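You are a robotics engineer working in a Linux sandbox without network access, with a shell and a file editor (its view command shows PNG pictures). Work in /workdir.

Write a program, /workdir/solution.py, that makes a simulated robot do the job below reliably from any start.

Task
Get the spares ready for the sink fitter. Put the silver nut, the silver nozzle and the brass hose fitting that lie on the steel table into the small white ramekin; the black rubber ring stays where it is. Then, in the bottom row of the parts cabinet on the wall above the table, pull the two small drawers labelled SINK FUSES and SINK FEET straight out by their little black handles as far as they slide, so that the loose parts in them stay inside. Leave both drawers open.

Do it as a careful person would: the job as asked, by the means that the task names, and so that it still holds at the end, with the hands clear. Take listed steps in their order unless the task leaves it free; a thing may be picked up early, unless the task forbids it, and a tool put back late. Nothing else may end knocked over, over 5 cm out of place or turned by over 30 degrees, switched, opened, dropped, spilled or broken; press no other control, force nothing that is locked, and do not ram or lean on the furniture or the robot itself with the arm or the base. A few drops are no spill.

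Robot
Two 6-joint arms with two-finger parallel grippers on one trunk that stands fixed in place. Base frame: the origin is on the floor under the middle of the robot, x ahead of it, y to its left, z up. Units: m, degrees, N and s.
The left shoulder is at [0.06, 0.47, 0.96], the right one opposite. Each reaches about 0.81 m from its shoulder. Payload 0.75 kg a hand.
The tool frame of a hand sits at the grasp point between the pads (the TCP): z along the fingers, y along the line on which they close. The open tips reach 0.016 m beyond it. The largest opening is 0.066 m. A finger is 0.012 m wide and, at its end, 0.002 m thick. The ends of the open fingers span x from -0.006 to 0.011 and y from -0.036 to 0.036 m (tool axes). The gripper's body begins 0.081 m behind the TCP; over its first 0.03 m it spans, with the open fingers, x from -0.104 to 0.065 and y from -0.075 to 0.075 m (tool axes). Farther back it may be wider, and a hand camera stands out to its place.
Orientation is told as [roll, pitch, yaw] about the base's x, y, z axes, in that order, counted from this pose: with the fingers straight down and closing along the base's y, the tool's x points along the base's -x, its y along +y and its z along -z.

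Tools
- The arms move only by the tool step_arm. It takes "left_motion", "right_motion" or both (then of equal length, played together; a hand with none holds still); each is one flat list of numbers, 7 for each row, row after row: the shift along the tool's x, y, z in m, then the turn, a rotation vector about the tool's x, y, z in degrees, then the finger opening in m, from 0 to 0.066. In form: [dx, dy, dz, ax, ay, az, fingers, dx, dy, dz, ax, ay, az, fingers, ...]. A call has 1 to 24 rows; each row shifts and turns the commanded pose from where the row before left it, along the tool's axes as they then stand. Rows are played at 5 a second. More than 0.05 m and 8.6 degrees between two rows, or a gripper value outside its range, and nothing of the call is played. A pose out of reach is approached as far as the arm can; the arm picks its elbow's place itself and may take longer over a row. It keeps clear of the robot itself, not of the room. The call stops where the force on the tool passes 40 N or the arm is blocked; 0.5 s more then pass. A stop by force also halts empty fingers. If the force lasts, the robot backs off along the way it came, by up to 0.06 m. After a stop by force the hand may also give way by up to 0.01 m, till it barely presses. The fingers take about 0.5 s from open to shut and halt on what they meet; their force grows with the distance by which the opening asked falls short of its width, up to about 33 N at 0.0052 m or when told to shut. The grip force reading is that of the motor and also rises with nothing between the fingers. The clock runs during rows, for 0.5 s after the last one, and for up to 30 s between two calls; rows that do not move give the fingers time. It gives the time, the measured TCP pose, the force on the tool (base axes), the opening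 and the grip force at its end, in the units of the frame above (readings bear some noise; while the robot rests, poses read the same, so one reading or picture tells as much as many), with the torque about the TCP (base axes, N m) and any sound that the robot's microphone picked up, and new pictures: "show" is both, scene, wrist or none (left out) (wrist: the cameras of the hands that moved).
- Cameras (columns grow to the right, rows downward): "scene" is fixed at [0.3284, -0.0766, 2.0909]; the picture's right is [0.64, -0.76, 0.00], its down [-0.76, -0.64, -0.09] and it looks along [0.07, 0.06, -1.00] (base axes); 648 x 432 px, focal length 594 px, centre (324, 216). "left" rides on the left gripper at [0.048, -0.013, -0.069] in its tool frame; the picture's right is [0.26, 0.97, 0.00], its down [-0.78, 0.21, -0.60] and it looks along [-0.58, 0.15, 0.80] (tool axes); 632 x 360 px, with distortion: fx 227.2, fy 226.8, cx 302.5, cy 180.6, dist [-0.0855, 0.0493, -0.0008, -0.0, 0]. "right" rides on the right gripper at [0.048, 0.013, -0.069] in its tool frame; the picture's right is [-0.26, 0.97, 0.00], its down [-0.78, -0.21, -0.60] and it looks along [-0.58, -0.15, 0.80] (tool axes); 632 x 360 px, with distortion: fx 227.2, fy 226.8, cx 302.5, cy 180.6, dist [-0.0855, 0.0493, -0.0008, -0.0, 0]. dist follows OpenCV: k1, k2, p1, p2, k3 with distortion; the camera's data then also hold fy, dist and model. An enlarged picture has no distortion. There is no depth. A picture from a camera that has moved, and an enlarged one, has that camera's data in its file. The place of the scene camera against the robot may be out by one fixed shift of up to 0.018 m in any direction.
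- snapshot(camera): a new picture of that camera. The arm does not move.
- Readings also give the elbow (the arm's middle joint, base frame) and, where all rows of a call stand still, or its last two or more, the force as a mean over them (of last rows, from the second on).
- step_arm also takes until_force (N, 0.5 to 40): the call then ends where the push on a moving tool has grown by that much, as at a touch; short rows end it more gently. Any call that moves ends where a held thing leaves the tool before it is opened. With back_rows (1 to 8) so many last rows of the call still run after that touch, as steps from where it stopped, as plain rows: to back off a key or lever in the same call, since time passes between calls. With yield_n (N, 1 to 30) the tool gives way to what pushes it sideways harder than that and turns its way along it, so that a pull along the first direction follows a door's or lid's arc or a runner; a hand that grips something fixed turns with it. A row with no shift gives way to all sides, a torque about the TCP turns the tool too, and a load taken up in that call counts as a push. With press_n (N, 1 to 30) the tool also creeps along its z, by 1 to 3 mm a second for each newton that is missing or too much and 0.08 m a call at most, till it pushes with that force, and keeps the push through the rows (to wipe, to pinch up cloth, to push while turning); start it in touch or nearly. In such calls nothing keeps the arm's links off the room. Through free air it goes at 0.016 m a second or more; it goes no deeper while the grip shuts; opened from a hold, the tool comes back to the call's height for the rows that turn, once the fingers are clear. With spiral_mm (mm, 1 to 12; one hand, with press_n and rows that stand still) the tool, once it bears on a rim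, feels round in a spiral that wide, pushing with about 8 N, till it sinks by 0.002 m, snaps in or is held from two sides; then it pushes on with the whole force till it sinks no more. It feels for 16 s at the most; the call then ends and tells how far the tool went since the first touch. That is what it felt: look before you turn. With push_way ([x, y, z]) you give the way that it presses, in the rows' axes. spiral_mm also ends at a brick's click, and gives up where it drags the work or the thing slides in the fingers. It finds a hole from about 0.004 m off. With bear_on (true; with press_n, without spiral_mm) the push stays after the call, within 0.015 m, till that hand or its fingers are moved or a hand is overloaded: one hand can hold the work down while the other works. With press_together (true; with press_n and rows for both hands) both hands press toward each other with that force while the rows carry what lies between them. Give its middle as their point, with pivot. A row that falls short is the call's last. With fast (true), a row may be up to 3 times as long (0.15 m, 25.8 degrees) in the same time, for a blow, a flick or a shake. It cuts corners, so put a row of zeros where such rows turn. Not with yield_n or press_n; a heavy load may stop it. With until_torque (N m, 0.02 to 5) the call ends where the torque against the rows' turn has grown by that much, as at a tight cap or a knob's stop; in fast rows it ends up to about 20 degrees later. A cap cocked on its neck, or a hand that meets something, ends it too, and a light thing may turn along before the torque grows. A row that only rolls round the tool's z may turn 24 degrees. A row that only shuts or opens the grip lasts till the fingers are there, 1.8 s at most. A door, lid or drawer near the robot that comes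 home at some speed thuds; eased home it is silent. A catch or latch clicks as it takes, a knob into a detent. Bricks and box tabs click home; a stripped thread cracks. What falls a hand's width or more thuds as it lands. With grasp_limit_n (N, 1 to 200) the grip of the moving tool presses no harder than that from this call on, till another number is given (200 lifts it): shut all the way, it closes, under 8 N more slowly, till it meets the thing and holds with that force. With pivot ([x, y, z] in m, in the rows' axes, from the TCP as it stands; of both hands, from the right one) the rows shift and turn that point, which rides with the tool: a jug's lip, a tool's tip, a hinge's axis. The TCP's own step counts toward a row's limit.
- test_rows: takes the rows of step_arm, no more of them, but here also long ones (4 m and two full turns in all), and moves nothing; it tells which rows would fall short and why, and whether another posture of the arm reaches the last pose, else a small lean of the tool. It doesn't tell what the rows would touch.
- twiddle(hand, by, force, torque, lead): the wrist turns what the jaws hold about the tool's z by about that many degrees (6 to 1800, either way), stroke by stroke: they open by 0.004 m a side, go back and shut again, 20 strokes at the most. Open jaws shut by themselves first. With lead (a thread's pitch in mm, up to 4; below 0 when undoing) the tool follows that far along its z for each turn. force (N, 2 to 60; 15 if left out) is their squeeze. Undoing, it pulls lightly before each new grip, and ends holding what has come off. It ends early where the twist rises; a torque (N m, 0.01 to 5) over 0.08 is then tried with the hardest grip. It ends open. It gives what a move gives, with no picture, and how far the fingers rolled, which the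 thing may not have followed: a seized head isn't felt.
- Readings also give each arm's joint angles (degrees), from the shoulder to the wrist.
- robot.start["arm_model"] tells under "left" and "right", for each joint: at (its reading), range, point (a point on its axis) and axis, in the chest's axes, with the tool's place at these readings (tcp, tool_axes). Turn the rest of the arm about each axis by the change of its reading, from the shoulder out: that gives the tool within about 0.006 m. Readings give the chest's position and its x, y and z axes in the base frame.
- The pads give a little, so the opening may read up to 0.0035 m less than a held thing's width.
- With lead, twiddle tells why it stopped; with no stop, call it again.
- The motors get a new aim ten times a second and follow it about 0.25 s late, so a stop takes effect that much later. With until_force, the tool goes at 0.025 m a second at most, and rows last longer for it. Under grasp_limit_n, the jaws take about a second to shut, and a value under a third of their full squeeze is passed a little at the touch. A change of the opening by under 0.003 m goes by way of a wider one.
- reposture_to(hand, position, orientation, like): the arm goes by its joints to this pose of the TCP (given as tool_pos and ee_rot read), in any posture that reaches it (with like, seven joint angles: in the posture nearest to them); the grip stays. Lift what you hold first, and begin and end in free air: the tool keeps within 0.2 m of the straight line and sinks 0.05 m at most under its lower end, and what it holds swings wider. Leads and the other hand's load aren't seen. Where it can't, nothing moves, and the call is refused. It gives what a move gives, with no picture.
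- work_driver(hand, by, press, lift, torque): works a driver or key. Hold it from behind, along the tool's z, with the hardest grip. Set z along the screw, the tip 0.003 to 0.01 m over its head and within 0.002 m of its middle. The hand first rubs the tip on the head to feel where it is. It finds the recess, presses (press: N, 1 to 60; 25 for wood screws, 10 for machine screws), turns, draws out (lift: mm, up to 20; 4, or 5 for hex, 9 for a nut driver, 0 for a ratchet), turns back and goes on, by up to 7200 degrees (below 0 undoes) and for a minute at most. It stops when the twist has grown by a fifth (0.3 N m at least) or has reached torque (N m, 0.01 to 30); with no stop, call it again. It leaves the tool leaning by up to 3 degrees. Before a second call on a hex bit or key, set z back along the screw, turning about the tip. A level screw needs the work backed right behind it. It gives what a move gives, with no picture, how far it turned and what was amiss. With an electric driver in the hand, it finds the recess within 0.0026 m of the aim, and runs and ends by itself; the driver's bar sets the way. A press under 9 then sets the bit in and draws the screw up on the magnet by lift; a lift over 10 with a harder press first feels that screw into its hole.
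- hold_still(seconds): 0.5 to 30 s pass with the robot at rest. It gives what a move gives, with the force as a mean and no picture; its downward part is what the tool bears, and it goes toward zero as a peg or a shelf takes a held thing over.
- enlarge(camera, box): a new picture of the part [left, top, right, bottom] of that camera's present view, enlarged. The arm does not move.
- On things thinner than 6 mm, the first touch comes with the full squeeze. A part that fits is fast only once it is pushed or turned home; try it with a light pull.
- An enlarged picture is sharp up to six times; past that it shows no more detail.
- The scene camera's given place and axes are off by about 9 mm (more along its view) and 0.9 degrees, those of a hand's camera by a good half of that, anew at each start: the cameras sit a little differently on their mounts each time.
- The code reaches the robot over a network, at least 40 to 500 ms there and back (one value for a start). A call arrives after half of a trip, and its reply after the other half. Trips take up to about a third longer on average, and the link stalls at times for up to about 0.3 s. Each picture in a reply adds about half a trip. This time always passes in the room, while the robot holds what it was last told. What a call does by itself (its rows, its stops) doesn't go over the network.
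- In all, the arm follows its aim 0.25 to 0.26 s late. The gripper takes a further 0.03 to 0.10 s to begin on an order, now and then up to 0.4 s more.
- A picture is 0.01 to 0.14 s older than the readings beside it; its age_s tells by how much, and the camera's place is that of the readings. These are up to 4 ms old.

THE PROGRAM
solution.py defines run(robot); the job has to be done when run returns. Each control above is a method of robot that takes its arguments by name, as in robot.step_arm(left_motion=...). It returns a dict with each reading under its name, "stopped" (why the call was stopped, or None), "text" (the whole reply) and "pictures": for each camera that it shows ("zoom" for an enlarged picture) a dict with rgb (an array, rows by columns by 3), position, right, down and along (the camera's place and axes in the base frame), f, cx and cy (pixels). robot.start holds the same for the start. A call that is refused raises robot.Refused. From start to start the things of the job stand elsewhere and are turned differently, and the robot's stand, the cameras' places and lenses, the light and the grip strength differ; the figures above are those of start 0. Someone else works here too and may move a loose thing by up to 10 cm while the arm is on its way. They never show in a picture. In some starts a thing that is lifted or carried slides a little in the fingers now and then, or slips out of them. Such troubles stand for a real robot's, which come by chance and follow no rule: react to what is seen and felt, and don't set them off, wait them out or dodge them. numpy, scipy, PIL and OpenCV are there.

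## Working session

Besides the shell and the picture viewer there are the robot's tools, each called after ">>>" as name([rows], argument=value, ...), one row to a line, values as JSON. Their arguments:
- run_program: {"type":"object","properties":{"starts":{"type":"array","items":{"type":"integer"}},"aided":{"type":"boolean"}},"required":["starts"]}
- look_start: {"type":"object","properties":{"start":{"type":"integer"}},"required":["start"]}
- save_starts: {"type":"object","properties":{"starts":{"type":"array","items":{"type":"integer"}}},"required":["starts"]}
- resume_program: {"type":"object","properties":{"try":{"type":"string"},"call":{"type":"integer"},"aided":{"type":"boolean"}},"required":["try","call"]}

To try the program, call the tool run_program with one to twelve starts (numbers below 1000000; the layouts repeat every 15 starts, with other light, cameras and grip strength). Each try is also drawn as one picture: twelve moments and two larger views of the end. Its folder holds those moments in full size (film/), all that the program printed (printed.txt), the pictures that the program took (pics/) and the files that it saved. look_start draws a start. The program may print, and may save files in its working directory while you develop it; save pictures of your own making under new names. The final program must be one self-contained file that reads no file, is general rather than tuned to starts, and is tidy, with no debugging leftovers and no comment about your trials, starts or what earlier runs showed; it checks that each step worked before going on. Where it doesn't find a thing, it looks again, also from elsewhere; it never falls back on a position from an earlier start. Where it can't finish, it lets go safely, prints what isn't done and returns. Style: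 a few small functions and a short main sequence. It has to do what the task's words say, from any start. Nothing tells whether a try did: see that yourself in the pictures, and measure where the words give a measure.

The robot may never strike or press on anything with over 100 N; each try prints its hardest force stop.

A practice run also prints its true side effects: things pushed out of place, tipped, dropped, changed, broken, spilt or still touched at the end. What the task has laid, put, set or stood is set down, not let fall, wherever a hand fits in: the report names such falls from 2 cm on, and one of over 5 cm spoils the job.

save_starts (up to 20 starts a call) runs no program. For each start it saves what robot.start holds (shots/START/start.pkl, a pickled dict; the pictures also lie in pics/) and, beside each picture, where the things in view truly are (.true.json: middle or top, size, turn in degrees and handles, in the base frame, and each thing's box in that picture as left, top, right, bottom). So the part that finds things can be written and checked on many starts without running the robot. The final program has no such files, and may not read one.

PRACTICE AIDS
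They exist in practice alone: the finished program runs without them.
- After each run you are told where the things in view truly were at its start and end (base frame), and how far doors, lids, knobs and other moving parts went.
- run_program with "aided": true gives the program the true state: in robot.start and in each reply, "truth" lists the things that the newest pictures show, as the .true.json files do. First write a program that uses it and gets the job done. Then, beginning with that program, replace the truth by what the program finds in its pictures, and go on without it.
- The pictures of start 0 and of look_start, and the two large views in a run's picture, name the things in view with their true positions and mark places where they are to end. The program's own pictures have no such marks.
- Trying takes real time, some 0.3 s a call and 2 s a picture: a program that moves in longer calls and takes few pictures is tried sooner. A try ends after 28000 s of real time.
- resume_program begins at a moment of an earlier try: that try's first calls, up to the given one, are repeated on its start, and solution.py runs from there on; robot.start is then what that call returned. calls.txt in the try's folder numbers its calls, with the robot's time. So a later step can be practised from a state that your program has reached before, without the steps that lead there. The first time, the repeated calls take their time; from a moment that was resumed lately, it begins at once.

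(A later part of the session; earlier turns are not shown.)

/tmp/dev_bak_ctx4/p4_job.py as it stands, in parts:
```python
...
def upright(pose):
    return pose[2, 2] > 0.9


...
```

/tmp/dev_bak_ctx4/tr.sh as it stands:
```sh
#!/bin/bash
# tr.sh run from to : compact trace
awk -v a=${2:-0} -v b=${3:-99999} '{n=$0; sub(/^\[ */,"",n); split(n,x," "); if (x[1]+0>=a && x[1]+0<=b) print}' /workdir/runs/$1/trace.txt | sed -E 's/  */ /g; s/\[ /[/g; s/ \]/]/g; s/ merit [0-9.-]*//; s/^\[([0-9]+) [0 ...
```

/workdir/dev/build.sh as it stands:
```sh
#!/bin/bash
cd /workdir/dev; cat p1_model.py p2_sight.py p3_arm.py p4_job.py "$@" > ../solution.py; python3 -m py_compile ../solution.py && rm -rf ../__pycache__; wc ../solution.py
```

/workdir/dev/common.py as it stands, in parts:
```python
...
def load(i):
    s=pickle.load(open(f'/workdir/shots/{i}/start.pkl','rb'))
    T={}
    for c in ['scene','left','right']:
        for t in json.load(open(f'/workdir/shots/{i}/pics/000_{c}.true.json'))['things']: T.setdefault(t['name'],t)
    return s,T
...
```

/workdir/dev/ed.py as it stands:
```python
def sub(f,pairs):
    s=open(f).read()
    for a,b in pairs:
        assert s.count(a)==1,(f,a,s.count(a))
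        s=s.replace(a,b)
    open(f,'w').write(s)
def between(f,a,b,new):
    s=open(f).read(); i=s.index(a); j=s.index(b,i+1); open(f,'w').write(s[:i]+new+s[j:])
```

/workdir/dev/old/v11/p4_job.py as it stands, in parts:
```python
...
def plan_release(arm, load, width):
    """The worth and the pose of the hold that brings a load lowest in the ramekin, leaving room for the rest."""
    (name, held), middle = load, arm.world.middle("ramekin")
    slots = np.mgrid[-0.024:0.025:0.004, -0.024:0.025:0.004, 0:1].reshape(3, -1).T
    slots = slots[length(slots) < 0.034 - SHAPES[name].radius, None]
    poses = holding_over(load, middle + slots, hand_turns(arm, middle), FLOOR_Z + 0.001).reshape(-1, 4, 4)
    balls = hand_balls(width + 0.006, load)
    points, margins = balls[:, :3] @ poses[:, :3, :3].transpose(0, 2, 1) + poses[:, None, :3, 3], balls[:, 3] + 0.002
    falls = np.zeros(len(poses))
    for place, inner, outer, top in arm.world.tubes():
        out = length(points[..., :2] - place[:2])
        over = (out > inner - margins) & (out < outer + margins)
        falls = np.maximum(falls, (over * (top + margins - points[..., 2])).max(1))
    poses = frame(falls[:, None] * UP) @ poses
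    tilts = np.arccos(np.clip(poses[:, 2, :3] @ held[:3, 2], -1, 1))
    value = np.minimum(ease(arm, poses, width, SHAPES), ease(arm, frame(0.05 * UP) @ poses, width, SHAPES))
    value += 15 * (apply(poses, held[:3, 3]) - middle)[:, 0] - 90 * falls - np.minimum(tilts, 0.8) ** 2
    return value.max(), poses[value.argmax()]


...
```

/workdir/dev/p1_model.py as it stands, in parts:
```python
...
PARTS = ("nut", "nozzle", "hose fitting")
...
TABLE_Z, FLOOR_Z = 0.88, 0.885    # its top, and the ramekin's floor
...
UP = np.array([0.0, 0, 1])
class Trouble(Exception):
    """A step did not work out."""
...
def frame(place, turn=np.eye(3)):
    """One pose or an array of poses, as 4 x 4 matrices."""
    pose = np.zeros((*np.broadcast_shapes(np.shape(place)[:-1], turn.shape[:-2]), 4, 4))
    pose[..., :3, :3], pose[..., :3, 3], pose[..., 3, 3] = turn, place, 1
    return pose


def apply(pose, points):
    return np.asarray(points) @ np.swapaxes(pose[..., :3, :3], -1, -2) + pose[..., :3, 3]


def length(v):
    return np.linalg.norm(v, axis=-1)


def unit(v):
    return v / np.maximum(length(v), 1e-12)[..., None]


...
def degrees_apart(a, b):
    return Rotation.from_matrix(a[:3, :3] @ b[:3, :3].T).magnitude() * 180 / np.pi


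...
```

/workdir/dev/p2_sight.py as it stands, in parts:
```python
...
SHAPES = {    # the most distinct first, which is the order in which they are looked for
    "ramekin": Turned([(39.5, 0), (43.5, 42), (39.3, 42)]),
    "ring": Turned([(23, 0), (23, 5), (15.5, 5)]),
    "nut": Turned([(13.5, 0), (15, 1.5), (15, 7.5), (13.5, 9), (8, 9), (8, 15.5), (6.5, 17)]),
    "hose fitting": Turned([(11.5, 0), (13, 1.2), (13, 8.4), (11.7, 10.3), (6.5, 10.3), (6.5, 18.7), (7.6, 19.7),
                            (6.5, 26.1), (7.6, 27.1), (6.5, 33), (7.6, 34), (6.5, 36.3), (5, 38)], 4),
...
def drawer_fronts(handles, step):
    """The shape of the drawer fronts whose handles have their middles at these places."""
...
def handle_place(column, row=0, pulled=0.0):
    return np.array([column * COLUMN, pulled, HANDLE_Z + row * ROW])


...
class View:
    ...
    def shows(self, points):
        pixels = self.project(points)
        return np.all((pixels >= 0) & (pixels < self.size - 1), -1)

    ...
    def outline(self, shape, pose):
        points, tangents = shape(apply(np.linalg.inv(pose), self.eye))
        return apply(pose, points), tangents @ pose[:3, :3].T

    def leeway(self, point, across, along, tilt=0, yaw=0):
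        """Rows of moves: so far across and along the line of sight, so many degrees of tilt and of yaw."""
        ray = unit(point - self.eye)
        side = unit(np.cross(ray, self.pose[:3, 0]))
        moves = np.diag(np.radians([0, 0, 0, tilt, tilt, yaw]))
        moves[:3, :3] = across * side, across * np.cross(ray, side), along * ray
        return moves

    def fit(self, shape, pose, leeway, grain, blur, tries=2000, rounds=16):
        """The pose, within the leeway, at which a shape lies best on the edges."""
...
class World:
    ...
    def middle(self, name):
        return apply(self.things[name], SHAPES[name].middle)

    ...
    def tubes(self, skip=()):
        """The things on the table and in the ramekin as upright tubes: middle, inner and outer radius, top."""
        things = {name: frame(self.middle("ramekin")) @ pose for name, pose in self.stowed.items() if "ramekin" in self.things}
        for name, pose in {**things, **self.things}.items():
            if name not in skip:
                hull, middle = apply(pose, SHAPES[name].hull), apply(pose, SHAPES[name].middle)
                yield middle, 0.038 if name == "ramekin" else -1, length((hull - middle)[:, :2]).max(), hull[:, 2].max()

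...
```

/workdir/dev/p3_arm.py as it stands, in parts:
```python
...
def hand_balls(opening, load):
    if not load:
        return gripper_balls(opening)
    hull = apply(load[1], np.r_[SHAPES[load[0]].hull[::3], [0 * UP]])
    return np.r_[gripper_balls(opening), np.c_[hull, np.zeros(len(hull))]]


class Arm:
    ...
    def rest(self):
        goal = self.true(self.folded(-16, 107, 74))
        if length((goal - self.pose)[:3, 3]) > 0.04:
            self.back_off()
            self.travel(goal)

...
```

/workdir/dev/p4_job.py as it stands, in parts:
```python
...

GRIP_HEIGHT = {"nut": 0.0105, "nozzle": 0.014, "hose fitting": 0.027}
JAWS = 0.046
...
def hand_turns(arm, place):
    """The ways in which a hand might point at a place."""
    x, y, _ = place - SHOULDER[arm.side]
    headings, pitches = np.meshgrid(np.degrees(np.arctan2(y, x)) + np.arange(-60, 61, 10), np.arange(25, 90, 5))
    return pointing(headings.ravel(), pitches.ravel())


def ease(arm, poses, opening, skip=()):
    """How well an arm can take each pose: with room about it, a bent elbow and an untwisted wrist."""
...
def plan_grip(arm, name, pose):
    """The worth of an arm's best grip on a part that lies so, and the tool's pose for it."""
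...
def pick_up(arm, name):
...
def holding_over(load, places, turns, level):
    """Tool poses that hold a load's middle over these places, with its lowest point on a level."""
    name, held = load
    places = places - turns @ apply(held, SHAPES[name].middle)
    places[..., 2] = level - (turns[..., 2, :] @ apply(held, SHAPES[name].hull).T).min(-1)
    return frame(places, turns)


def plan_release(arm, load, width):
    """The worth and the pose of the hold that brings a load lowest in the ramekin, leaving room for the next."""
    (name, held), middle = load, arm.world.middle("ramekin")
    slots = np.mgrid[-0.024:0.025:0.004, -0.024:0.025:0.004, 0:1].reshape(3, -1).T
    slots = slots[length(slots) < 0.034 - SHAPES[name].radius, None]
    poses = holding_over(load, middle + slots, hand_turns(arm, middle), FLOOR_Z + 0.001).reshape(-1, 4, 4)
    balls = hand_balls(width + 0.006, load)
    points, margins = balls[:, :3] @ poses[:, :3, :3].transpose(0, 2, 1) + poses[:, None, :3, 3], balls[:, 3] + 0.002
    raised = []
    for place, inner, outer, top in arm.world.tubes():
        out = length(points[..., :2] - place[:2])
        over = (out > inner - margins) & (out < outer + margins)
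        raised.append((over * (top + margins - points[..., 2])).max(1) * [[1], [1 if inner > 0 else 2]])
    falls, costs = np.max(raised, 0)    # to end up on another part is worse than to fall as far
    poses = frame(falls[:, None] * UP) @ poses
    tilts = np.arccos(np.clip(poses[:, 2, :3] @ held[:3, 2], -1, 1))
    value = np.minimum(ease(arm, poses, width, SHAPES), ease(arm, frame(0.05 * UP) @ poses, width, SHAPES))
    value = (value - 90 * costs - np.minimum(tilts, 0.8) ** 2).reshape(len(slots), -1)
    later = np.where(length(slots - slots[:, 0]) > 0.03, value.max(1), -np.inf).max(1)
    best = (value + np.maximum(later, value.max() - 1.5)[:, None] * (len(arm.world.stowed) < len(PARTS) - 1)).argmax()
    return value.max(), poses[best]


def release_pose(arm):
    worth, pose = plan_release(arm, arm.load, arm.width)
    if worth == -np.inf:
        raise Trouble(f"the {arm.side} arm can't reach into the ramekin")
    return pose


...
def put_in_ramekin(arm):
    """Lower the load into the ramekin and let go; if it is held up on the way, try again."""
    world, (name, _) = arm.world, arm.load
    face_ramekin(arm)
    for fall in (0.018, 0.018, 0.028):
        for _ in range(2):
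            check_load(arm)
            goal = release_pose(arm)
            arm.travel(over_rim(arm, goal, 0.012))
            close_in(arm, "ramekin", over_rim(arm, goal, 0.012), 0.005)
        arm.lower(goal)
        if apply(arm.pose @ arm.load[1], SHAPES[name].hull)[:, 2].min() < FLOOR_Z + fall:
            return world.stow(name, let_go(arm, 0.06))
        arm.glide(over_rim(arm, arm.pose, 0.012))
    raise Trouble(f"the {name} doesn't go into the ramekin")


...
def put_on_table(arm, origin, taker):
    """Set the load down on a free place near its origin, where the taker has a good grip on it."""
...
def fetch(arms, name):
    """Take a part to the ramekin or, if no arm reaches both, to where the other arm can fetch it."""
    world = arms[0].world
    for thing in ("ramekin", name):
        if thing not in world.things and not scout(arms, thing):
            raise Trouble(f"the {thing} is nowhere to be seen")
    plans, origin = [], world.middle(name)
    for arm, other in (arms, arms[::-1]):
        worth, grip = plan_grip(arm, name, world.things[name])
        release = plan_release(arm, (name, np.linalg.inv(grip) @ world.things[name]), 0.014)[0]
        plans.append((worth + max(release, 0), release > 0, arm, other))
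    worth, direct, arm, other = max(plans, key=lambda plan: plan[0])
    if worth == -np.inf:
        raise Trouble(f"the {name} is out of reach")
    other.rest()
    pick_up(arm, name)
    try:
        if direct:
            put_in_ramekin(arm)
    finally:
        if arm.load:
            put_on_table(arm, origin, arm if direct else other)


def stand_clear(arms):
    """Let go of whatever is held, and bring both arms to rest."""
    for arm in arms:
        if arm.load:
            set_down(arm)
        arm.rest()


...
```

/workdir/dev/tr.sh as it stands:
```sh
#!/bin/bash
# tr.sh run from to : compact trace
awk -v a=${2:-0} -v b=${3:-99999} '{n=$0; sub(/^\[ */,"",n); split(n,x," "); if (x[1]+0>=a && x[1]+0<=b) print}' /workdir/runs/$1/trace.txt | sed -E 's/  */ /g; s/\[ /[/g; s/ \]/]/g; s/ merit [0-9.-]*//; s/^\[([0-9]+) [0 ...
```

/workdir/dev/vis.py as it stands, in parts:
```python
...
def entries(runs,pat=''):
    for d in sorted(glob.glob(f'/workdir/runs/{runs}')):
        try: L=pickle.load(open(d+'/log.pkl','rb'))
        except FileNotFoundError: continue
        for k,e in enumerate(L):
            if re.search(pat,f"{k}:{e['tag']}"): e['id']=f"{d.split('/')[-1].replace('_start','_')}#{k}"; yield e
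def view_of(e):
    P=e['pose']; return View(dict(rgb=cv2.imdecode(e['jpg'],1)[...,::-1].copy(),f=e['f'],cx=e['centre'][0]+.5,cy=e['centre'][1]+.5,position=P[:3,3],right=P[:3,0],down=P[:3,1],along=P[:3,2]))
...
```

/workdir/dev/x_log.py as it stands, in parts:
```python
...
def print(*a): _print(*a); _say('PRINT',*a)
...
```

```bash
cd /workdir/dev; python3 - <<'E'
from ed import *
sub('p4_job.py',[('''    value = (value - 90 * costs - np.minimum(tilts, 0.8) ** 2).reshape(len(slots), -1)
    later = np.where(length(slots - slots[:, 0]) > 0.03, value.max(1), -np.inf).max(1)
    best = (value + np.maximum(later, value.max() - 1.5)[:, None] * (len(arm.world.stowed) < len(PARTS) - 1)).argmax()
    return value.max(), poses[best]
''','''    aside = np.array([1, -1.5 if arm.side == "left" else 1.5, 0])    # beyond the middle and away from this arm
    value += 12 * (apply(poses, held[:3, 3]) - middle) @ aside - 90 * costs - np.minimum(tilts, 0.8) ** 2
    return value.max(), poses[value.argmax()]
'''),('leaving room for the next','leaving room for the rest')])
E
export OMP_NUM_THREADS=1 OPENBLAS_NUM_THREADS=1; (python3 t_plan.py 0 1 2 3 4 5 6 7 > /tmp/a.txt 2>&1 &  python3 t_plan.py 8 9 10 11 12 13 14 > /tmp/b.txt 2>&1; wait); cat /tmp/a.txt /tmp/b.txt | sed -E 's/ bend [0-9]+ q4 -?[0-9]+//g; s/ [0-9.]+s$//'
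```

```text
== layout 0 {'right': (0.768, 25), 'left': (0.678, 55)}
  nut    [(2.3, 0.6), (2.5, 2.6)] left  pitch 55 dh 0 q5 43 | pitch 50 dh -0 q5 42 fall 1 slot [12. -8.]
  nozzle [(-inf, 0.4), (2.5, 1.6)] left  pitch 55 dh -0 q5 30 | pitch 55 dh 0 q5 47 fall 9 slot [-12.   4.]
  hose f [(2.4, 1.0), (1.9, 1.4)] left  pitch 35 dh -0 q5 25 | pitch 35 dh -2 q5 12 fall 9 slot [ 4. 20.]
== layout 1 {'right': (0.707, 45), 'left': (0.617, 70)}
  nut    [(2.5, 2.2), (2.5, 2.9)] left  pitch 70 dh -0 q5 58 | pitch 60 dh 1 q5 48 fall 1 slot [  8. -16.]
  nozzle [(2.5, 2.4), (1.0, 2.0)] right pitch 50 dh 0 q5 14 | pitch 35 dh 0 q5 22 fall 8 slot [16. 16.]
  hose f [(2.4, 2.3), (1.0, 2.2)] right pitch 45 dh 0 q5 18 | pitch 40 dh -2 q5 28 fall 4 slot [-12.  12.]
== layout 2 {'right': (0.705, 45), 'left': (0.835, 25)}
  nut    [(2.5, 2.2), (2.5, -inf)] right pitch 50 dh -0 q5 13 | pitch 40 dh -0 q5 29 fall 9 slot [12. 12.]
  nozzle [(2.5, 1.0), (2.4, -inf)] right pitch 45 dh -0 q5 15 | pitch 45 dh 0 q5 33 fall 15 slot [-12.  -8.]
  hose f [(2.5, -0.3), (-inf, -inf)] right pitch 50 dh -0 q5 20 | pitch 30 dh -2 q5 13 fall 19 slot [ 4. 20.]
== layout 3 {'right': (0.809, 25), 'left': (0.601, 75)}
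  nut    [(2.5, -inf), (2.5, 2.9)] left  pitch 70 dh -0 q5 53 | pitch 60 dh 0 q5 46 fall 1 slot [ 12. -12.]
  nozzle [(2.3, -inf), (2.5, 2.3)] left  pitch 70 dh 0 q5 64 | pitch 70 dh 0 q5 59 fall 1 slot [-12.   4.]
  hose f [(2.4, -inf), (2.3, 2.2)] left  pitch 55 dh -0 q5 44 | pitch 60 dh -26 q5 50 fall 1 slot [ 8. 16.]
== layout 4 {'right': (0.727, 35), 'left': (0.651, 60)}
  nut    [(2.3, 1.7), (2.5, 2.9)] left  pitch 60 dh 0 q5 51 | pitch 55 dh 0 q5 46 fall 1 slot [ 12. -12.]
  nozzle [(2.4, 2.0), (2.2, 2.0)] right pitch 45 dh -0 q5 20 | pitch 30 dh 0 q5 17 fall 11 slot [16. 16.]
  hose f [(2.2, 2.1), (-inf, 2.3)] right pitch 35 dh 13 q5 25 | pitch 35 dh -2 q5 23 fall 6 slot [-12.  12.]
== layout 5 {'right': (0.757, 30), 'left': (0.728, 35)}
  nut    [(2.2, 0.7), (2.4, 1.7)] left  pitch 45 dh 0 q5 21 | pitch 30 dh 0 q5 16 fall 15 slot [ 12. -12.]
  nozzle [(2.5, 1.0), (2.4, 0.9)] right pitch 40 dh 0 q5 13 | pitch 25 dh -1 q5 12 fall 19 slot [-4. 12.]
  hose f [(2.4, -0.4), (2.5, 1.5)] left  pitch 40 dh -0 q5 18 | pitch 40 dh 15 q5 35 fall 7 slot [-16. -12.]
== layout 6 {'right': (0.753, 30), 'left': (0.734, 30)}
  nut    [(2.3, 1.1), (2.5, 1.5)] left  pitch 40 dh 0 q5 21 | pitch 30 dh -0 q5 17 fall 16 slot [12. -8.]
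  nozzle [(2.2, 1.2), (2.5, 0.8)] right pitch 55 dh 0 q5 43 | pitch 25 dh -1 q5 14 fall 15 slot [ 8. 16.]
  hose f [(2.4, 1.8), (2.5, 2.0)] left  pitch 40 dh 0 q5 20 | pitch 35 dh 1 q5 21 fall 5 slot [-16.  -0.]
== layout 7 {'right': (0.861, 25), 'left': (0.693, 50)}
  nut    [(2.5, -inf), (2.5, 2.3)] left  pitch 50 dh 0 q5 26 | pitch 40 dh -0 q5 27 fall 7 slot [16. -8.]
  nozzle [(2.4, -inf), (2.5, 1.4)] left  pitch 50 dh 0 q5 31 | pitch 50 dh 0 q5 40 fall 11 slot [-12.   4.]
  hose f [(2.4, -inf), (-inf, -0.2)] right pitch 40 dh -0 q5 30 RELAY
== layout 8 {'right': (0.666, 55), 'left': (0.735, 30)}
  nut    [(2.5, 2.8), (-inf, 1.3)] right pitch 50 dh -0 q5 22 | pitch 50 dh -0 q5 39 fall 3 slot [12. 12.]
  nozzle [(2.5, 1.6), (2.4, 1.7)] left  pitch 45 dh -0 q5 16 | pitch 30 dh -0 q5 20 fall 11 slot [ 16. -16.]
  hose f [(2.5, 2.4), (2.5, 2.2)] right pitch 55 dh 0 q5 31 | pitch 50 dh -1 q5 36 fall 2 slot [-16.   4.]
== layout 9 {'right': (0.796, 25), 'left': (0.706, 45)}
  nut    [(2.4, -0.6), (2.5, 2.0)] left  pitch 45 dh -0 q5 30 | pitch 40 dh -0 q5 29 fall 10 slot [12. -8.]
  nozzle [(2.5, -0.3), (2.4, 1.2)] left  pitch 40 dh -0 q5 29 | pitch 45 dh 1 q5 34 fall 14 slot [-12.   0.]
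  hose f [(2.5, -2.8), (-inf, 1.6)] right pitch 40 dh 0 q5 20 RELAY
== layout 10 {'right': (0.763, 30), 'left': (0.61, 75)}
  nut    [(2.4, 0.7), (2.5, 2.9)] left  pitch 70 dh 0 q5 58 | pitch 65 dh 0 q5 57 fall 1 slot [ 12. -12.]
  nozzle [(2.3, 0.8), (2.3, 2.2)] left  pitch 55 dh 0 q5 47 | pitch 70 dh 0 q5 61 fall 1 slot [-12.   4.]
  hose f [(2.4, 1.9), (2.3, 2.2)] left  pitch 55 dh 0 q5 48 | pitch 65 dh -14 q5 58 fall 1 slot [12. 16.]
== layout 11 {'right': (0.735, 30), 'left': (0.791, 25)}
  nut    [(2.3, 1.6), (2.2, -0.4)] right pitch 50 dh -0 q5 13 | pitch 30 dh 0 q5 17 fall 14 slot [12.  8.]
  nozzle [(2.5, 0.8), (2.4, -0.0)] right pitch 40 dh -0 q5 15 | pitch 35 dh -1 q5 21 fall 19 slot [-16.   0.]
  hose f [(2.5, 1.4), (2.5, -2.1)] right pitch 40 dh 0 q5 20 | pitch 35 dh -11 q5 25 fall 8 slot [  0. -20.]
== layout 12 {'right': (0.669, 55), 'left': (0.6, 75)}
  nut    [(2.5, 2.9), (-inf, 2.6)] right pitch 60 dh 0 q5 28 | pitch 50 dh 0 q5 40 fall 1 slot [12. 12.]
  nozzle [(2.5, 1.6), (2.2, 3.0)] left  pitch 50 dh -0 q5 40 | pitch 55 dh 0 q5 38 fall 1 slot [ 16. -16.]
  hose f [(2.3, 2.3), (-inf, 2.5)] right pitch 40 dh 0 q5 18 | pitch 50 dh -2 q5 38 fall 2 slot [-16.   8.]
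== layout 13 {'right': (0.742, 30), 'left': (0.8, 25)}
  nut    [(2.2, 1.4), (2.5, -inf)] right pitch 55 dh -0 q5 19 | pitch 30 dh 0 q5 19 fall 13 slot [12.  8.]
  nozzle [(2.5, 0.8), (2.5, -0.5)] right pitch 40 dh 0 q5 15 | pitch 35 dh -1 q5 24 fall 19 slot [-16.   4.]
  hose f [(2.5, 1.5), (-inf, -inf)] right pitch 40 dh -0 q5 12 | pitch 35 dh 14 q5 27 fall 7 slot [ -4. -20.]
== layout 14 {'right': (0.699, 45), 'left': (0.679, 50)}
  nut    [(2.5, 2.4), (2.2, 2.6)] right pitch 50 dh 0 q5 12 | pitch 40 dh -0 q5 28 fall 7 slot [12. 12.]
  nozzle [(2.5, 1.3), (2.0, 2.6)] left  pitch 35 dh 13 q5 26 | pitch 45 dh -12 q5 36 fall 4 slot [  8. -20.]
  hose f [(2.5, 2.2), (2.5, 2.3)] left  pitch 50 dh -0 q5 31 | pitch 50 dh 1 q5 39 fall 3 slot [-16.  -4.]
```

```bash
cd /workdir/dev; python3 - <<'E'
from ed import *
between('p4_job.py','def plan_release','def release_pose','''def free_slots(world, name):
    """Places in the ramekin and their worth for a part: clear of the others, and leaving room for the next."""
    radius, grid = SHAPES[name].radius, np.mgrid[-0.024:0.025:0.004, -0.024:0.025:0.004, 0:1].reshape(3, -1).T
    grid = grid[length(grid) < 0.034 - radius]
    gaps = np.full(len(grid), 0.02)
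    for place, inner, outer, _ in world.tubes(skip=["ramekin"]):
        gaps = np.minimum(gaps, length((world.middle("ramekin") + grid - place)[:, :2]) - outer)
    spare = np.minimum(gaps, length(grid - grid[:, None]) - radius).max(1) * (len(world.stowed) < len(PARTS) - 1)
    return world.middle("ramekin") + grid, 150 * (np.minimum(gaps - radius - 0.005, 0) + spare - spare.max())


def plan_release(arm, load, width):
    """The worth and the pose of the best hold for letting go of a load: low in the ramekin, and upright."""
    name, held = load
    slots, worth = free_slots(arm.world, name)
    turns = hand_turns(arm, arm.world.middle("ramekin"))
    poses = holding_over(load, slots[:, None], turns, FLOOR_Z + 0.001).reshape(-1, 4, 4)
    balls = hand_balls(width + 0.006, load)
    points, margins = balls[:, :3] @ poses[:, :3, :3].transpose(0, 2, 1) + poses[:, None, :3, 3], balls[:, 3] + 0.002
    falls = np.zeros(len(poses))
    for place, inner, outer, top in arm.world.tubes():
        out = length(points[..., :2] - place[:2])
        over = (out > inner - margins) & (out < outer + margins)
        falls = np.maximum(falls, (over * (top + margins - points[..., 2])).max(1))
    poses = frame(falls[:, None] * UP) @ poses
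    tilts = np.arccos(np.clip(poses[:, 2, :3] @ held[:3, 2], -1, 1))
    value = np.minimum(ease(arm, poses, width, SHAPES), ease(arm, frame(0.05 * UP) @ poses, width, SHAPES))
    value += np.repeat(worth, len(turns)) - 90 * falls - np.minimum(tilts, 0.8) ** 2
    return value.max(), poses[value.argmax()]


''')
sub('p3_arm.py',[('np.r_[SHAPES[load[0]].hull[::3], [0 * UP]]','SHAPES[load[0]].hull[::3]')])
E
export OMP_NUM_THREADS=1 OPENBLAS_NUM_THREADS=1; (python3 t_plan.py 0 1 2 3 4 5 6 7 > /tmp/a.txt 2>&1 &  python3 t_plan.py 8 9 10 11 12 13 14 > /tmp/b.txt 2>&1; wait); cat /tmp/a.txt /tmp/b.txt | sed -E 's/ bend [0-9]+ q4 -?[0-9]+//g; s/ [0-9.]+s$//; s/ q5 [0-9]+//g; s/pitch //g' | grep -v ==
```

```text
  nut    [(2.3, 0.5), (2.5, 2.2)] left  55 dh 0 | 50 dh -0 fall 1 slot [16. -8.]
  nozzle [(-inf, 0.7), (2.5, 1.2)] left  55 dh -0 | 55 dh -0 fall 12 slot [-12.  12.]
  hose f [(2.4, 0.6), (1.9, 1.6)] left  35 dh -0 | 45 dh -35 fall 1 slot [-12. -16.]
  nut    [(2.5, 1.7), (2.5, 2.5)] left  70 dh -0 | 60 dh -0 fall 1 slot [16. -8.]
  nozzle [(2.5, 1.4), (1.0, 1.4)] right 50 dh 0 | 40 dh -1 fall 11 slot [ 0. 20.]
  hose f [(2.4, 2.1), (1.0, 2.2)] right 45 dh 0 | 45 dh -1 fall 6 slot [-20.  -4.]
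  nut    [(2.5, 1.7), (2.5, -inf)] right 50 dh -0 | 40 dh -13 fall 7 slot [16.  8.]
  nozzle [(2.5, 0.8), (2.4, -inf)] right 45 dh -0 | 45 dh -15 fall 19 slot [-16.  12.]
  hose f [(2.5, 2.0), (-inf, -inf)] right 50 dh -0 | 40 dh -12 fall 5 slot [ -8. -16.]
  nut    [(2.5, -inf), (2.5, 2.5)] left  70 dh -0 | 65 dh -0 fall 1 slot [16. -8.]
  nozzle [(2.3, -inf), (2.5, 2.1)] left  70 dh 0 | 75 dh -11 fall 1 slot [-12.  12.]
  hose f [(2.4, -inf), (2.3, 1.8)] left  55 dh -0 | 65 dh 2 fall 1 slot [-12. -16.]
  nut    [(2.3, 1.2), (2.5, 2.5)] left  60 dh 0 | 55 dh -0 fall 1 slot [16. -8.]
  nozzle [(2.4, 1.1), (2.2, 1.6)] left  50 dh 0 | 60 dh -0 fall 7 slot [-8. 12.]
  hose f [(2.2, 1.6), (-inf, 1.4)] right 35 dh 13 | 40 dh 0 fall 4 slot [-12. -16.]
  nut    [(2.2, 0.7), (2.4, 1.3)] left  45 dh 0 | 30 dh -0 fall 15 slot [16. -8.]
  nozzle [(2.5, 0.9), (2.4, 0.8)] right 40 dh 0 | 30 dh -0 fall 19 slot [-16. -12.]
  hose f [(2.4, 1.7), (2.5, 2.0)] left  40 dh -0 | 40 dh -1 fall 7 slot [-4. 20.]
  nut    [(2.3, 0.7), (2.5, 1.1)] left  40 dh 0 | 30 dh -0 fall 16 slot [16. -8.]
  nozzle [(2.2, 1.0), (2.5, 0.8)] left  40 dh 0 | 35 dh -1 fall 20 slot [-4. 20.]
  hose f [(2.4, 1.9), (2.5, 1.7)] right 45 dh 0 | 35 dh -0 fall 5 slot [-16. -12.]
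  nut    [(2.5, -inf), (2.5, 2.0)] left  50 dh 0 | 40 dh -0 fall 7 slot [16. -8.]
  nozzle [(2.4, -inf), (2.5, 1.0)] left  50 dh 0 | 50 dh -2 fall 18 slot [-4. 20.]
  hose f [(2.4, -inf), (-inf, 2.0)] right 40 dh -0 RELAY
  nut    [(2.5, 2.3), (-inf, 0.9)] right 50 dh -0 | 50 dh -12 fall 3 slot [16.  8.]
  nozzle [(2.5, 1.2), (2.4, 1.1)] right 55 dh 0 | 50 dh 0 fall 12 slot [ -8. -12.]
  hose f [(2.5, 1.7), (2.5, 1.6)] right 55 dh 0 | 50 dh -2 fall 4 slot [-12.  16.]
  nut    [(2.4, -0.3), (2.5, 1.6)] left  45 dh -0 | 40 dh -0 fall 10 slot [16. -8.]
  nozzle [(2.5, 0.2), (2.4, 1.0)] left  40 dh -0 | 45 dh -1 fall 18 slot [-4. 20.]
  hose f [(2.5, 0.9), (-inf, 2.1)] right 40 dh 0 | 25 dh -1 fall 8 slot [-20.  -4.]
  nut    [(2.4, 0.7), (2.5, 2.5)] left  70 dh 0 | 60 dh -0 fall 1 slot [16. -8.]
  nozzle [(2.3, 0.8), (2.3, 1.9)] left  55 dh 0 | 70 dh -12 fall 1 slot [-8. 12.]
  hose f [(2.4, 0.3), (2.3, 1.6)] left  55 dh 0 | 65 dh 25 fall 1 slot [-12. -16.]
  nut    [(2.3, 1.1), (2.2, -0.1)] right 50 dh -0 | 30 dh 0 fall 14 slot [16.  8.]
  nozzle [(2.5, 0.7), (2.4, 0.4)] right 40 dh -0 | 35 dh 1 fall 20 slot [ -4. -20.]
  hose f [(2.5, 1.7), (2.5, 0.0)] right 40 dh 0 | 35 dh -2 fall 8 slot [-20.   4.]
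  nut    [(2.5, 2.4), (-inf, 2.3)] right 60 dh 0 | 50 dh 0 fall 1 slot [12. 12.]
  nozzle [(2.5, 0.9), (2.2, 2.4)] left  50 dh -0 | 50 dh -12 fall 1 slot [  8. -20.]
  hose f [(2.3, 2.4), (-inf, 2.1)] right 40 dh 0 | 55 dh -13 fall 1 slot [-20.  -4.]
  nut    [(2.2, 0.9), (2.5, -inf)] right 55 dh -0 | 30 dh 0 fall 13 slot [16.  8.]
  nozzle [(2.5, 0.7), (2.5, -0.0)] right 40 dh 0 | 35 dh 1 fall 20 slot [ -4. -20.]
  hose f [(2.5, 1.7), (-inf, 0.5)] right 40 dh -0 | 35 dh -2 fall 8 slot [-20.   4.]
  nut    [(2.5, 1.9), (2.2, 2.1)] right 50 dh 0 | 40 dh -0 fall 7 slot [12. 12.]
  nozzle [(2.5, 0.8), (2.0, 2.2)] left  35 dh 13 | 45 dh -12 fall 4 slot [  8. -20.]
  hose f [(2.5, 2.2), (2.5, 2.3)] left  50 dh -0 | 55 dh 13 fall 1 slot [-20.   4.]
```

```bash
cd /workdir/dev; python3 - <<'E'
from ed import *
sub('p4_job.py',[('"nozzle": 0.014','"nozzle": 0.0165'),
('''    for fall in (0.018, 0.018, 0.028):''','''    for short in (0.01, 0.01, 0.02):'''),
('''        if apply(arm.pose @ arm.load[1], SHAPES[name].hull)[:, 2].min() < FLOOR_Z + fall:''','''        if (arm.pose - goal)[2, 3] < short:'''),
])
between('p4_job.py','    plans, origin = [], world.middle(name)','def stand_clear','''    origin, pose = world.middle(name), world.things[name]
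    grips = {arm: plan_grip(arm, name, pose) for arm in arms}
    releases = {arm: plan_release(arm, (name, np.linalg.inv(grips[arm][1]) @ pose), 0.014)[0] for arm in arms}
    relay = max(releases.values()) - 2
    worths = {arm: grips[arm][0] + max(releases[arm], relay) for arm in arms}
    other, arm = sorted(arms, key=worths.get)
    if worths[arm] == -np.inf:
        raise Trouble(f"the {name} or the ramekin is out of reach")
    other.rest()
    pick_up(arm, name)
    try:
        if releases[arm] > relay:
            put_in_ramekin(arm)
    finally:
        if arm.load:
            put_on_table(arm, origin, max(arms, key=releases.get))


''')
E
cat > t_cab2.py <<'E'
import sys; sys.path.insert(0,'/workdir/dev')
from vis import *
tries,blur,rounds,grain=int(sys.argv[1]),float(sys.argv[2]),int(sys.argv[3]),float(sys.argv[4])
rng=np.random.default_rng(1); res=[]; t0=time.time(); seen=set()
for e in entries('01[0-3]*','cab0'):
    run=e['id'].split('#')[0]
    if run in seen or float(e['tag'].split()[1])<0.45: continue
    seen.add(run); v=view_of(e); true=e['fit']; tcp=e['hand'][:3,3]; line=e['id']+' '+e['tag']+f" err {np.round(1000*(apply(e['room']@np.linalg.inv(true),tcp)-tcp))} {degrees_apart(true,e['room']):.1f}:"
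    for k in range(6):
        err=frame(tcp+rng.uniform(-1,1,3)*[.035,.035,.025],Rotation.from_rotvec(unit(rng.normal(size=3))*np.radians(rng.uniform(3,10))).as_matrix())@frame(-tcp)
        room=err@true; places=[handle_place(c,r) for c in range(3) for r in range(4)]
        shape=drawer_fronts([p for p,q in zip(places,apply(room,places)) if v.shows(q)] or places,0.004)
        lever=v.outline(shape,room)[0].mean(0)-tcp; turns=np.radians(10)*np.eye(3)
        L=np.block([[np.diag([.045,.045,.035]),0*turns],[np.cross(turns,lever),turns]])
        f=v.fit(shape,room,L,grain,blur,tries,rounds); h=apply(room,handle_place(0))
        f=v.fit(shape,f.pose,v.leeway(h,0.008,0.012,3,3),0.0006,0.002)
        d=length(apply(f.pose,handle_place(0))-apply(true,handle_place(0))); res.append(d<0.005); line+=f" {f.score:.2f}{'' if d<0.005 else '!'}"
    if len(sys.argv)>5: print(line,flush=True)
print(sys.argv[1:],np.mean(res),len(res),f"{(time.time()-t0)/len(res):.1f}s")
E
export OMP_NUM_THREADS=1 OPENBLAS_NUM_THREADS=1; (python3 t_cab2.py 100000 0.004 16 0.0006 v > /tmp/a.txt 2>&1 &  python3 t_cab2.py 100000 0.004 30 0.0012 v > /tmp/b.txt 2>&1; wait); cat /tmp/a.txt /tmp/b.txt
```

```text
010_101#34 cab0 0.81 err [-1. -5. -2.] 4.4: 0.82 0.84 0.82 0.82 0.82 0.84
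010_106#35 cab0 0.77 err [ 25. -28.  33.] 8.3: 0.82 0.82 0.81 0.82 0.82 0.82
010_113#83 cab0 0.73 err [20. 20.  3.] 4.1: 0.70 0.70 0.70 0.70 0.70 0.70
Traceback (most recent call last):
  File "/workdir/dev/t_cab2.py", line 5, in <module>
    for e in entries('01[0-3]*','cab0'):
             ~~~~~~~^^^^^^^^^^^^^^^^^^^
  File "/workdir/dev/vis.py", line 11, in entries
    if re.search(pat,f"{k}:{e['tag']}"): e['id']=f"{d.split('/')[-1].replace('_start','_')}#{k}"; yield e
                            ~^^^^^^^
KeyError: 'tag'
010_101#34 cab0 0.81 err [-1. -5. -2.] 4.4: 0.82 0.84 0.82 0.82 0.82 0.84
010_106#35 cab0 0.77 err [ 25. -28.  33.] 8.3: 0.82 0.82 0.82 0.82 0.82 0.81
010_113#83 cab0 0.73 err [20. 20.  3.] 4.1: 0.70 0.70 0.70 0.70 0.70 0.70
Traceback (most recent call last):
  File "/workdir/dev/t_cab2.py", line 5, in <module>
    for e in entries('01[0-3]*','cab0'):
             ~~~~~~~^^^^^^^^^^^^^^^^^^^
  File "/workdir/dev/vis.py", line 11, in entries
    if re.search(pat,f"{k}:{e['tag']}"): e['id']=f"{d.split('/')[-1].replace('_start','_')}#{k}"; yield e
                            ~^^^^^^^
KeyError: 'tag'
```

```bash
cd /workdir/dev; export OMP_NUM_THREADS=1 OPENBLAS_NUM_THREADS=1; sed -i "s/'01\[0-3\]\*'/'01[23]*'/" t_cab2.py; cat > /tmp/c.py <<'E'
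import sys; sys.path.insert(0,'/workdir/dev')
from vis import *
for e in entries('013_start215','^113:'):
    v=view_of(e); room=e['room']; tcp=e['hand'][:3,3]; places=[handle_place(c,r) for c in range(3) for r in range(4)]
    shape=drawer_fronts([p for p,q in zip(places,apply(room,places)) if v.shows(q)] or places,0.004)
    for R,A in ((.045,10),(.06,14),(.07,18)):
        lever=v.outline(shape,room)[0].mean(0)-tcp; turns=np.radians(A)*np.eye(3)
        L=np.block([[R*np.eye(3),0*turns],[np.cross(turns,lever),turns]])
        f=v.fit(shape,room,L,0.0012,0.004,150000,30); f=v.fit(shape,f.pose,v.leeway(apply(room,handle_place(0)),0.008,0.012,3,3),0.0006,0.002)
        M=room@np.linalg.inv(f.pose); print(R,A,f.score,np.round(1000*(apply(M,tcp)-tcp)),np.round(Rotation.from_matrix(M[:3,:3]).as_rotvec(degrees=True),1))
E
(python3 t_cab2.py 100000 0.004 20 0.0006 v > /tmp/a.txt 2>&1 &  python3 /tmp/c.py > /tmp/b.txt 2>&1; wait); cat /tmp/a.txt /tmp/b.txt; for s in 210 211 212 213 214; do ./tr.sh 013_start$s | grep -E "cabinet|label|drawer#" | cut -c1-100 | sed -E 's/moved.room.//; s/cabinet#[0-9]+//; s/label#[0-9]* SINK//; s/ score//' | cut -d' ' -f2- | tr '\n' ';' | cut -c1-1100; echo; done
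```

```text
013_210#61 cab0 0.77 err [-11.   3.   3.] 3.0: 0.78 0.77 0.77 0.77 0.77 0.77
013_211#39 cab0 0.75 err [ 14.  -8. -14.] 8.8: 0.70 0.70 0.70 0.70 0.70 0.70
013_212#98 cab0 0.68 err [ 17. -10.  -5.] 2.7: 0.68 0.74 0.68 0.69 0.68 0.68
013_213#36 cab0 0.77 err [ 8. -4. -5.] 4.0: 0.76 0.71 0.71 0.74 0.71 0.71
013_214#59 cab0 0.76 err [20.  5. -6.] 5.9: 0.66 0.76 0.66 0.66 0.76 0.74
['100000', '0.004', '20', '0.0006', 'v'] 1.0 30 0.6s
0.045 10 0.32617864301127775 [-13. -42. -38.] [ -8.2   3.8 -11.3]
0.06 14 0.741201874763606 [ 11. -64.  59.] [-1.2 15.8 -7.8]
0.07 18 0.816958 [ 12. -64. -26.] [-1.2 15.8 -8. ]
 col 0 0.33  [-10.1 28.7 -5.1] deg 9.2; FUSES 1.21; FEET 1.14; col 1 0.63  [-34.4 51 -1.1] deg 6.9; FUSES 0.22; FEET 0.58; col 0 0.77  [-7.2 10.3 4.3] deg 2.9; FUSES 0.52; FEET 0.23; col 1 0.79  [-1.5 1.4 1.8] deg 0.6; col 1 0.73  [-0.1 0.7 0.7] deg 0.5; col 1 0.64  [-0.3 -0.2 1.1] deg 0.1; col 1 0.75  [-5 -1.7 2.9] deg 0.7;drawer#67 col 1 felt 0.13030946746683772 seen 0.1286 0.43 [0.16 0.16 0.13 0.04 0.03 0 0.16; col 0 0.79  [1.3 -2.5 -1.5] deg 0.6; col 0 0.75  [-0.2 0.3 1] deg 0.3; col 0 0.63  [-0.8 1.1 0.8] deg 0.2; col 0 0.78  [-2 -0.5 3.5] deg 0.8;drawer#72 col 0 felt 0.1302410642361417 seen 0.1299 0.53 [0.16 0.15 0.14 0.02 0.03 0.05 0.;

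 col 0 0.75  [2 -15.9 -13.4] deg 9.1; FUSES 0.54; FEET 0.24; col 1 0.77  [-0.6 -5.2 1.8] deg 0.4; FUSES 0.23; FEET 0.57; col 1 0.82  [-1.8 -0 1.2] deg 0.4; col 1 0.73  [-4.3 -1.5 1.3] deg 0.5; col 1 0.57  [-3 -0.6 1.2] deg 0.5; col 1 0.69  [2.6 1.1 0.4] deg 1.5;drawer#47 col 1 felt 0.0950085931732917 seen 0.0956 0.54 [0.08 0.16 0.17 0.26 0.3 0.3 0.53; col 1 0.67  [0.8 -0.6 -0.7] deg 0.4; col 1 0.68  [-4.7 -0.3 2.3] deg 0.6; col 1 0.66  [-3.2 -0.9 0.2] deg 0.4; col 1 0.70  [-2.5 8.5 5] deg 2.0;drawer#52 col 1 felt 0.12864071406794397 seen 0.1361 0.48 [0.06 0.09 0.08 -0.04 0.01 0.03 ; col 0 0.81  [-6.2 -7.2 -0.9] deg 2.3; col 0 0.73  [-3.6 -1.6 1.2] deg 0.7; col 0 0.57  [-3.6 -0.5 1.2] deg 0.2; col 0 0.65  [3.5 4.4 -0.3] deg 1.7;drawer#57 col 0 felt 0.1290180587237414 seen 0.1327 0.56 [0.13 0.13 0.11 0.09 0.03 0.04 0.;

 col 0 0.68  [2.5 -19.4 -4.6] deg 2.9; FUSES 0.52; FEET 0.22; col 1 0.70  [-2.2 1 0.9] deg 0.5; FUSES 0.21; FEET 0.55; col 1 0.80  [-2.7 1 0.9] deg 0.1; col 1 0.65  [-0.5 -0.4 0.8] deg 0.4; col 1 0.60  [-1.5 0.9 1.1] deg 0.2; col 1 0.74  [-6 4.5 2.7] deg 1.3;drawer#106 col 1 felt 0.1296984374983424 seen 0.1427 0.40 [-0.04 -0.04 -0.03 0.05 0.03 0.0; col 0 0.79  [-1.7 -4.6 -1.4] deg 1.5; col 0 0.64  [-1.8 -0.4 0.8] deg 0.3; col 0 0.61  [-2.4 1 0.8] deg 0.4; col 0 0.68  [-1.2 -0.5 -1.2] deg 0.7;drawer#111 col 0 felt 0.12898330734159463 seen 0.1310 0.47 [0.19 0.17 0.07 0.1 0.12 0.12 0;

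 col 0 0.77  [0.3 -7.9 -5.2] deg 4.1; FUSES 0.53; FEET 0.23; col 1 0.74  [-2.7 -0 2.1] deg 0.3; FUSES 0.24; FEET 0.60; col 1 0.73  [-1.7 -0.2 0.1] deg 0.3; col 1 0.60  [-3.3 -0.3 0.4] deg 0.3; col 1 0.46  [-3.3 0.6 1.3] deg 0.5; col 1 0.56  [-1 2.8 8.5] deg 1.0;drawer#44 col 1 felt 0.12819181000357655 seen 0.1377 0.36 [0.1 0.1 0.12 0.12 0.04 0.09 0.0; col 0 0.70  [-2.4 -1.2 -7.8] deg 0.7; col 0 0.60  [-3.7 -0.4 0.4] deg 0.4; col 0 0.46  [-2.9 -0.2 1.3] deg 0.3; col 0 0.55  [-0.6 2.5 5.3] deg 0.8;drawer#49 col 0 felt 0.1261369889072418 seen 0.1338 0.56 [0.15 0.13 0.12 0.14 0.13 0.08 0.;

 col 0 0.76  [19.6 -10.5 -7.2] deg 5.8; FUSES 0.51; FEET 0.21; col 1 0.83  [2.5 -0.3 -0.5] deg 0.2; FUSES 0.21; FEET 0.56; col 1 0.84  [2.2 0.5 -0.5] deg 0.1; col 1 0.74  [2.2 -1.5 -0.4] deg 0.5; col 1 0.66  [1.5 -0.8 -0.6] deg 0.4; col 1 0.73  [1.7 7.6 2] deg 1.7;drawer#67 col 1 felt 0.13053896212128296 seen 0.1360 0.51 [0.2 0.14 0.06 0.12 0.11 0 0.03 ; col 0 0.82  [2.5 -5.8 -3.5] deg 1.4; col 0 0.74  [1.9 -1.7 -0.5] deg 0.5; col 0 0.64  [1.8 -0.7 -0.2] deg 0.4; col 0 0.72  [1.7 7.7 1.6] deg 1.7;drawer#72 col 0 felt 0.13082179959519893 seen 0.1378 0.58 [0.16 0.1 0.12 0.11 0.08 0.02 0.;
```

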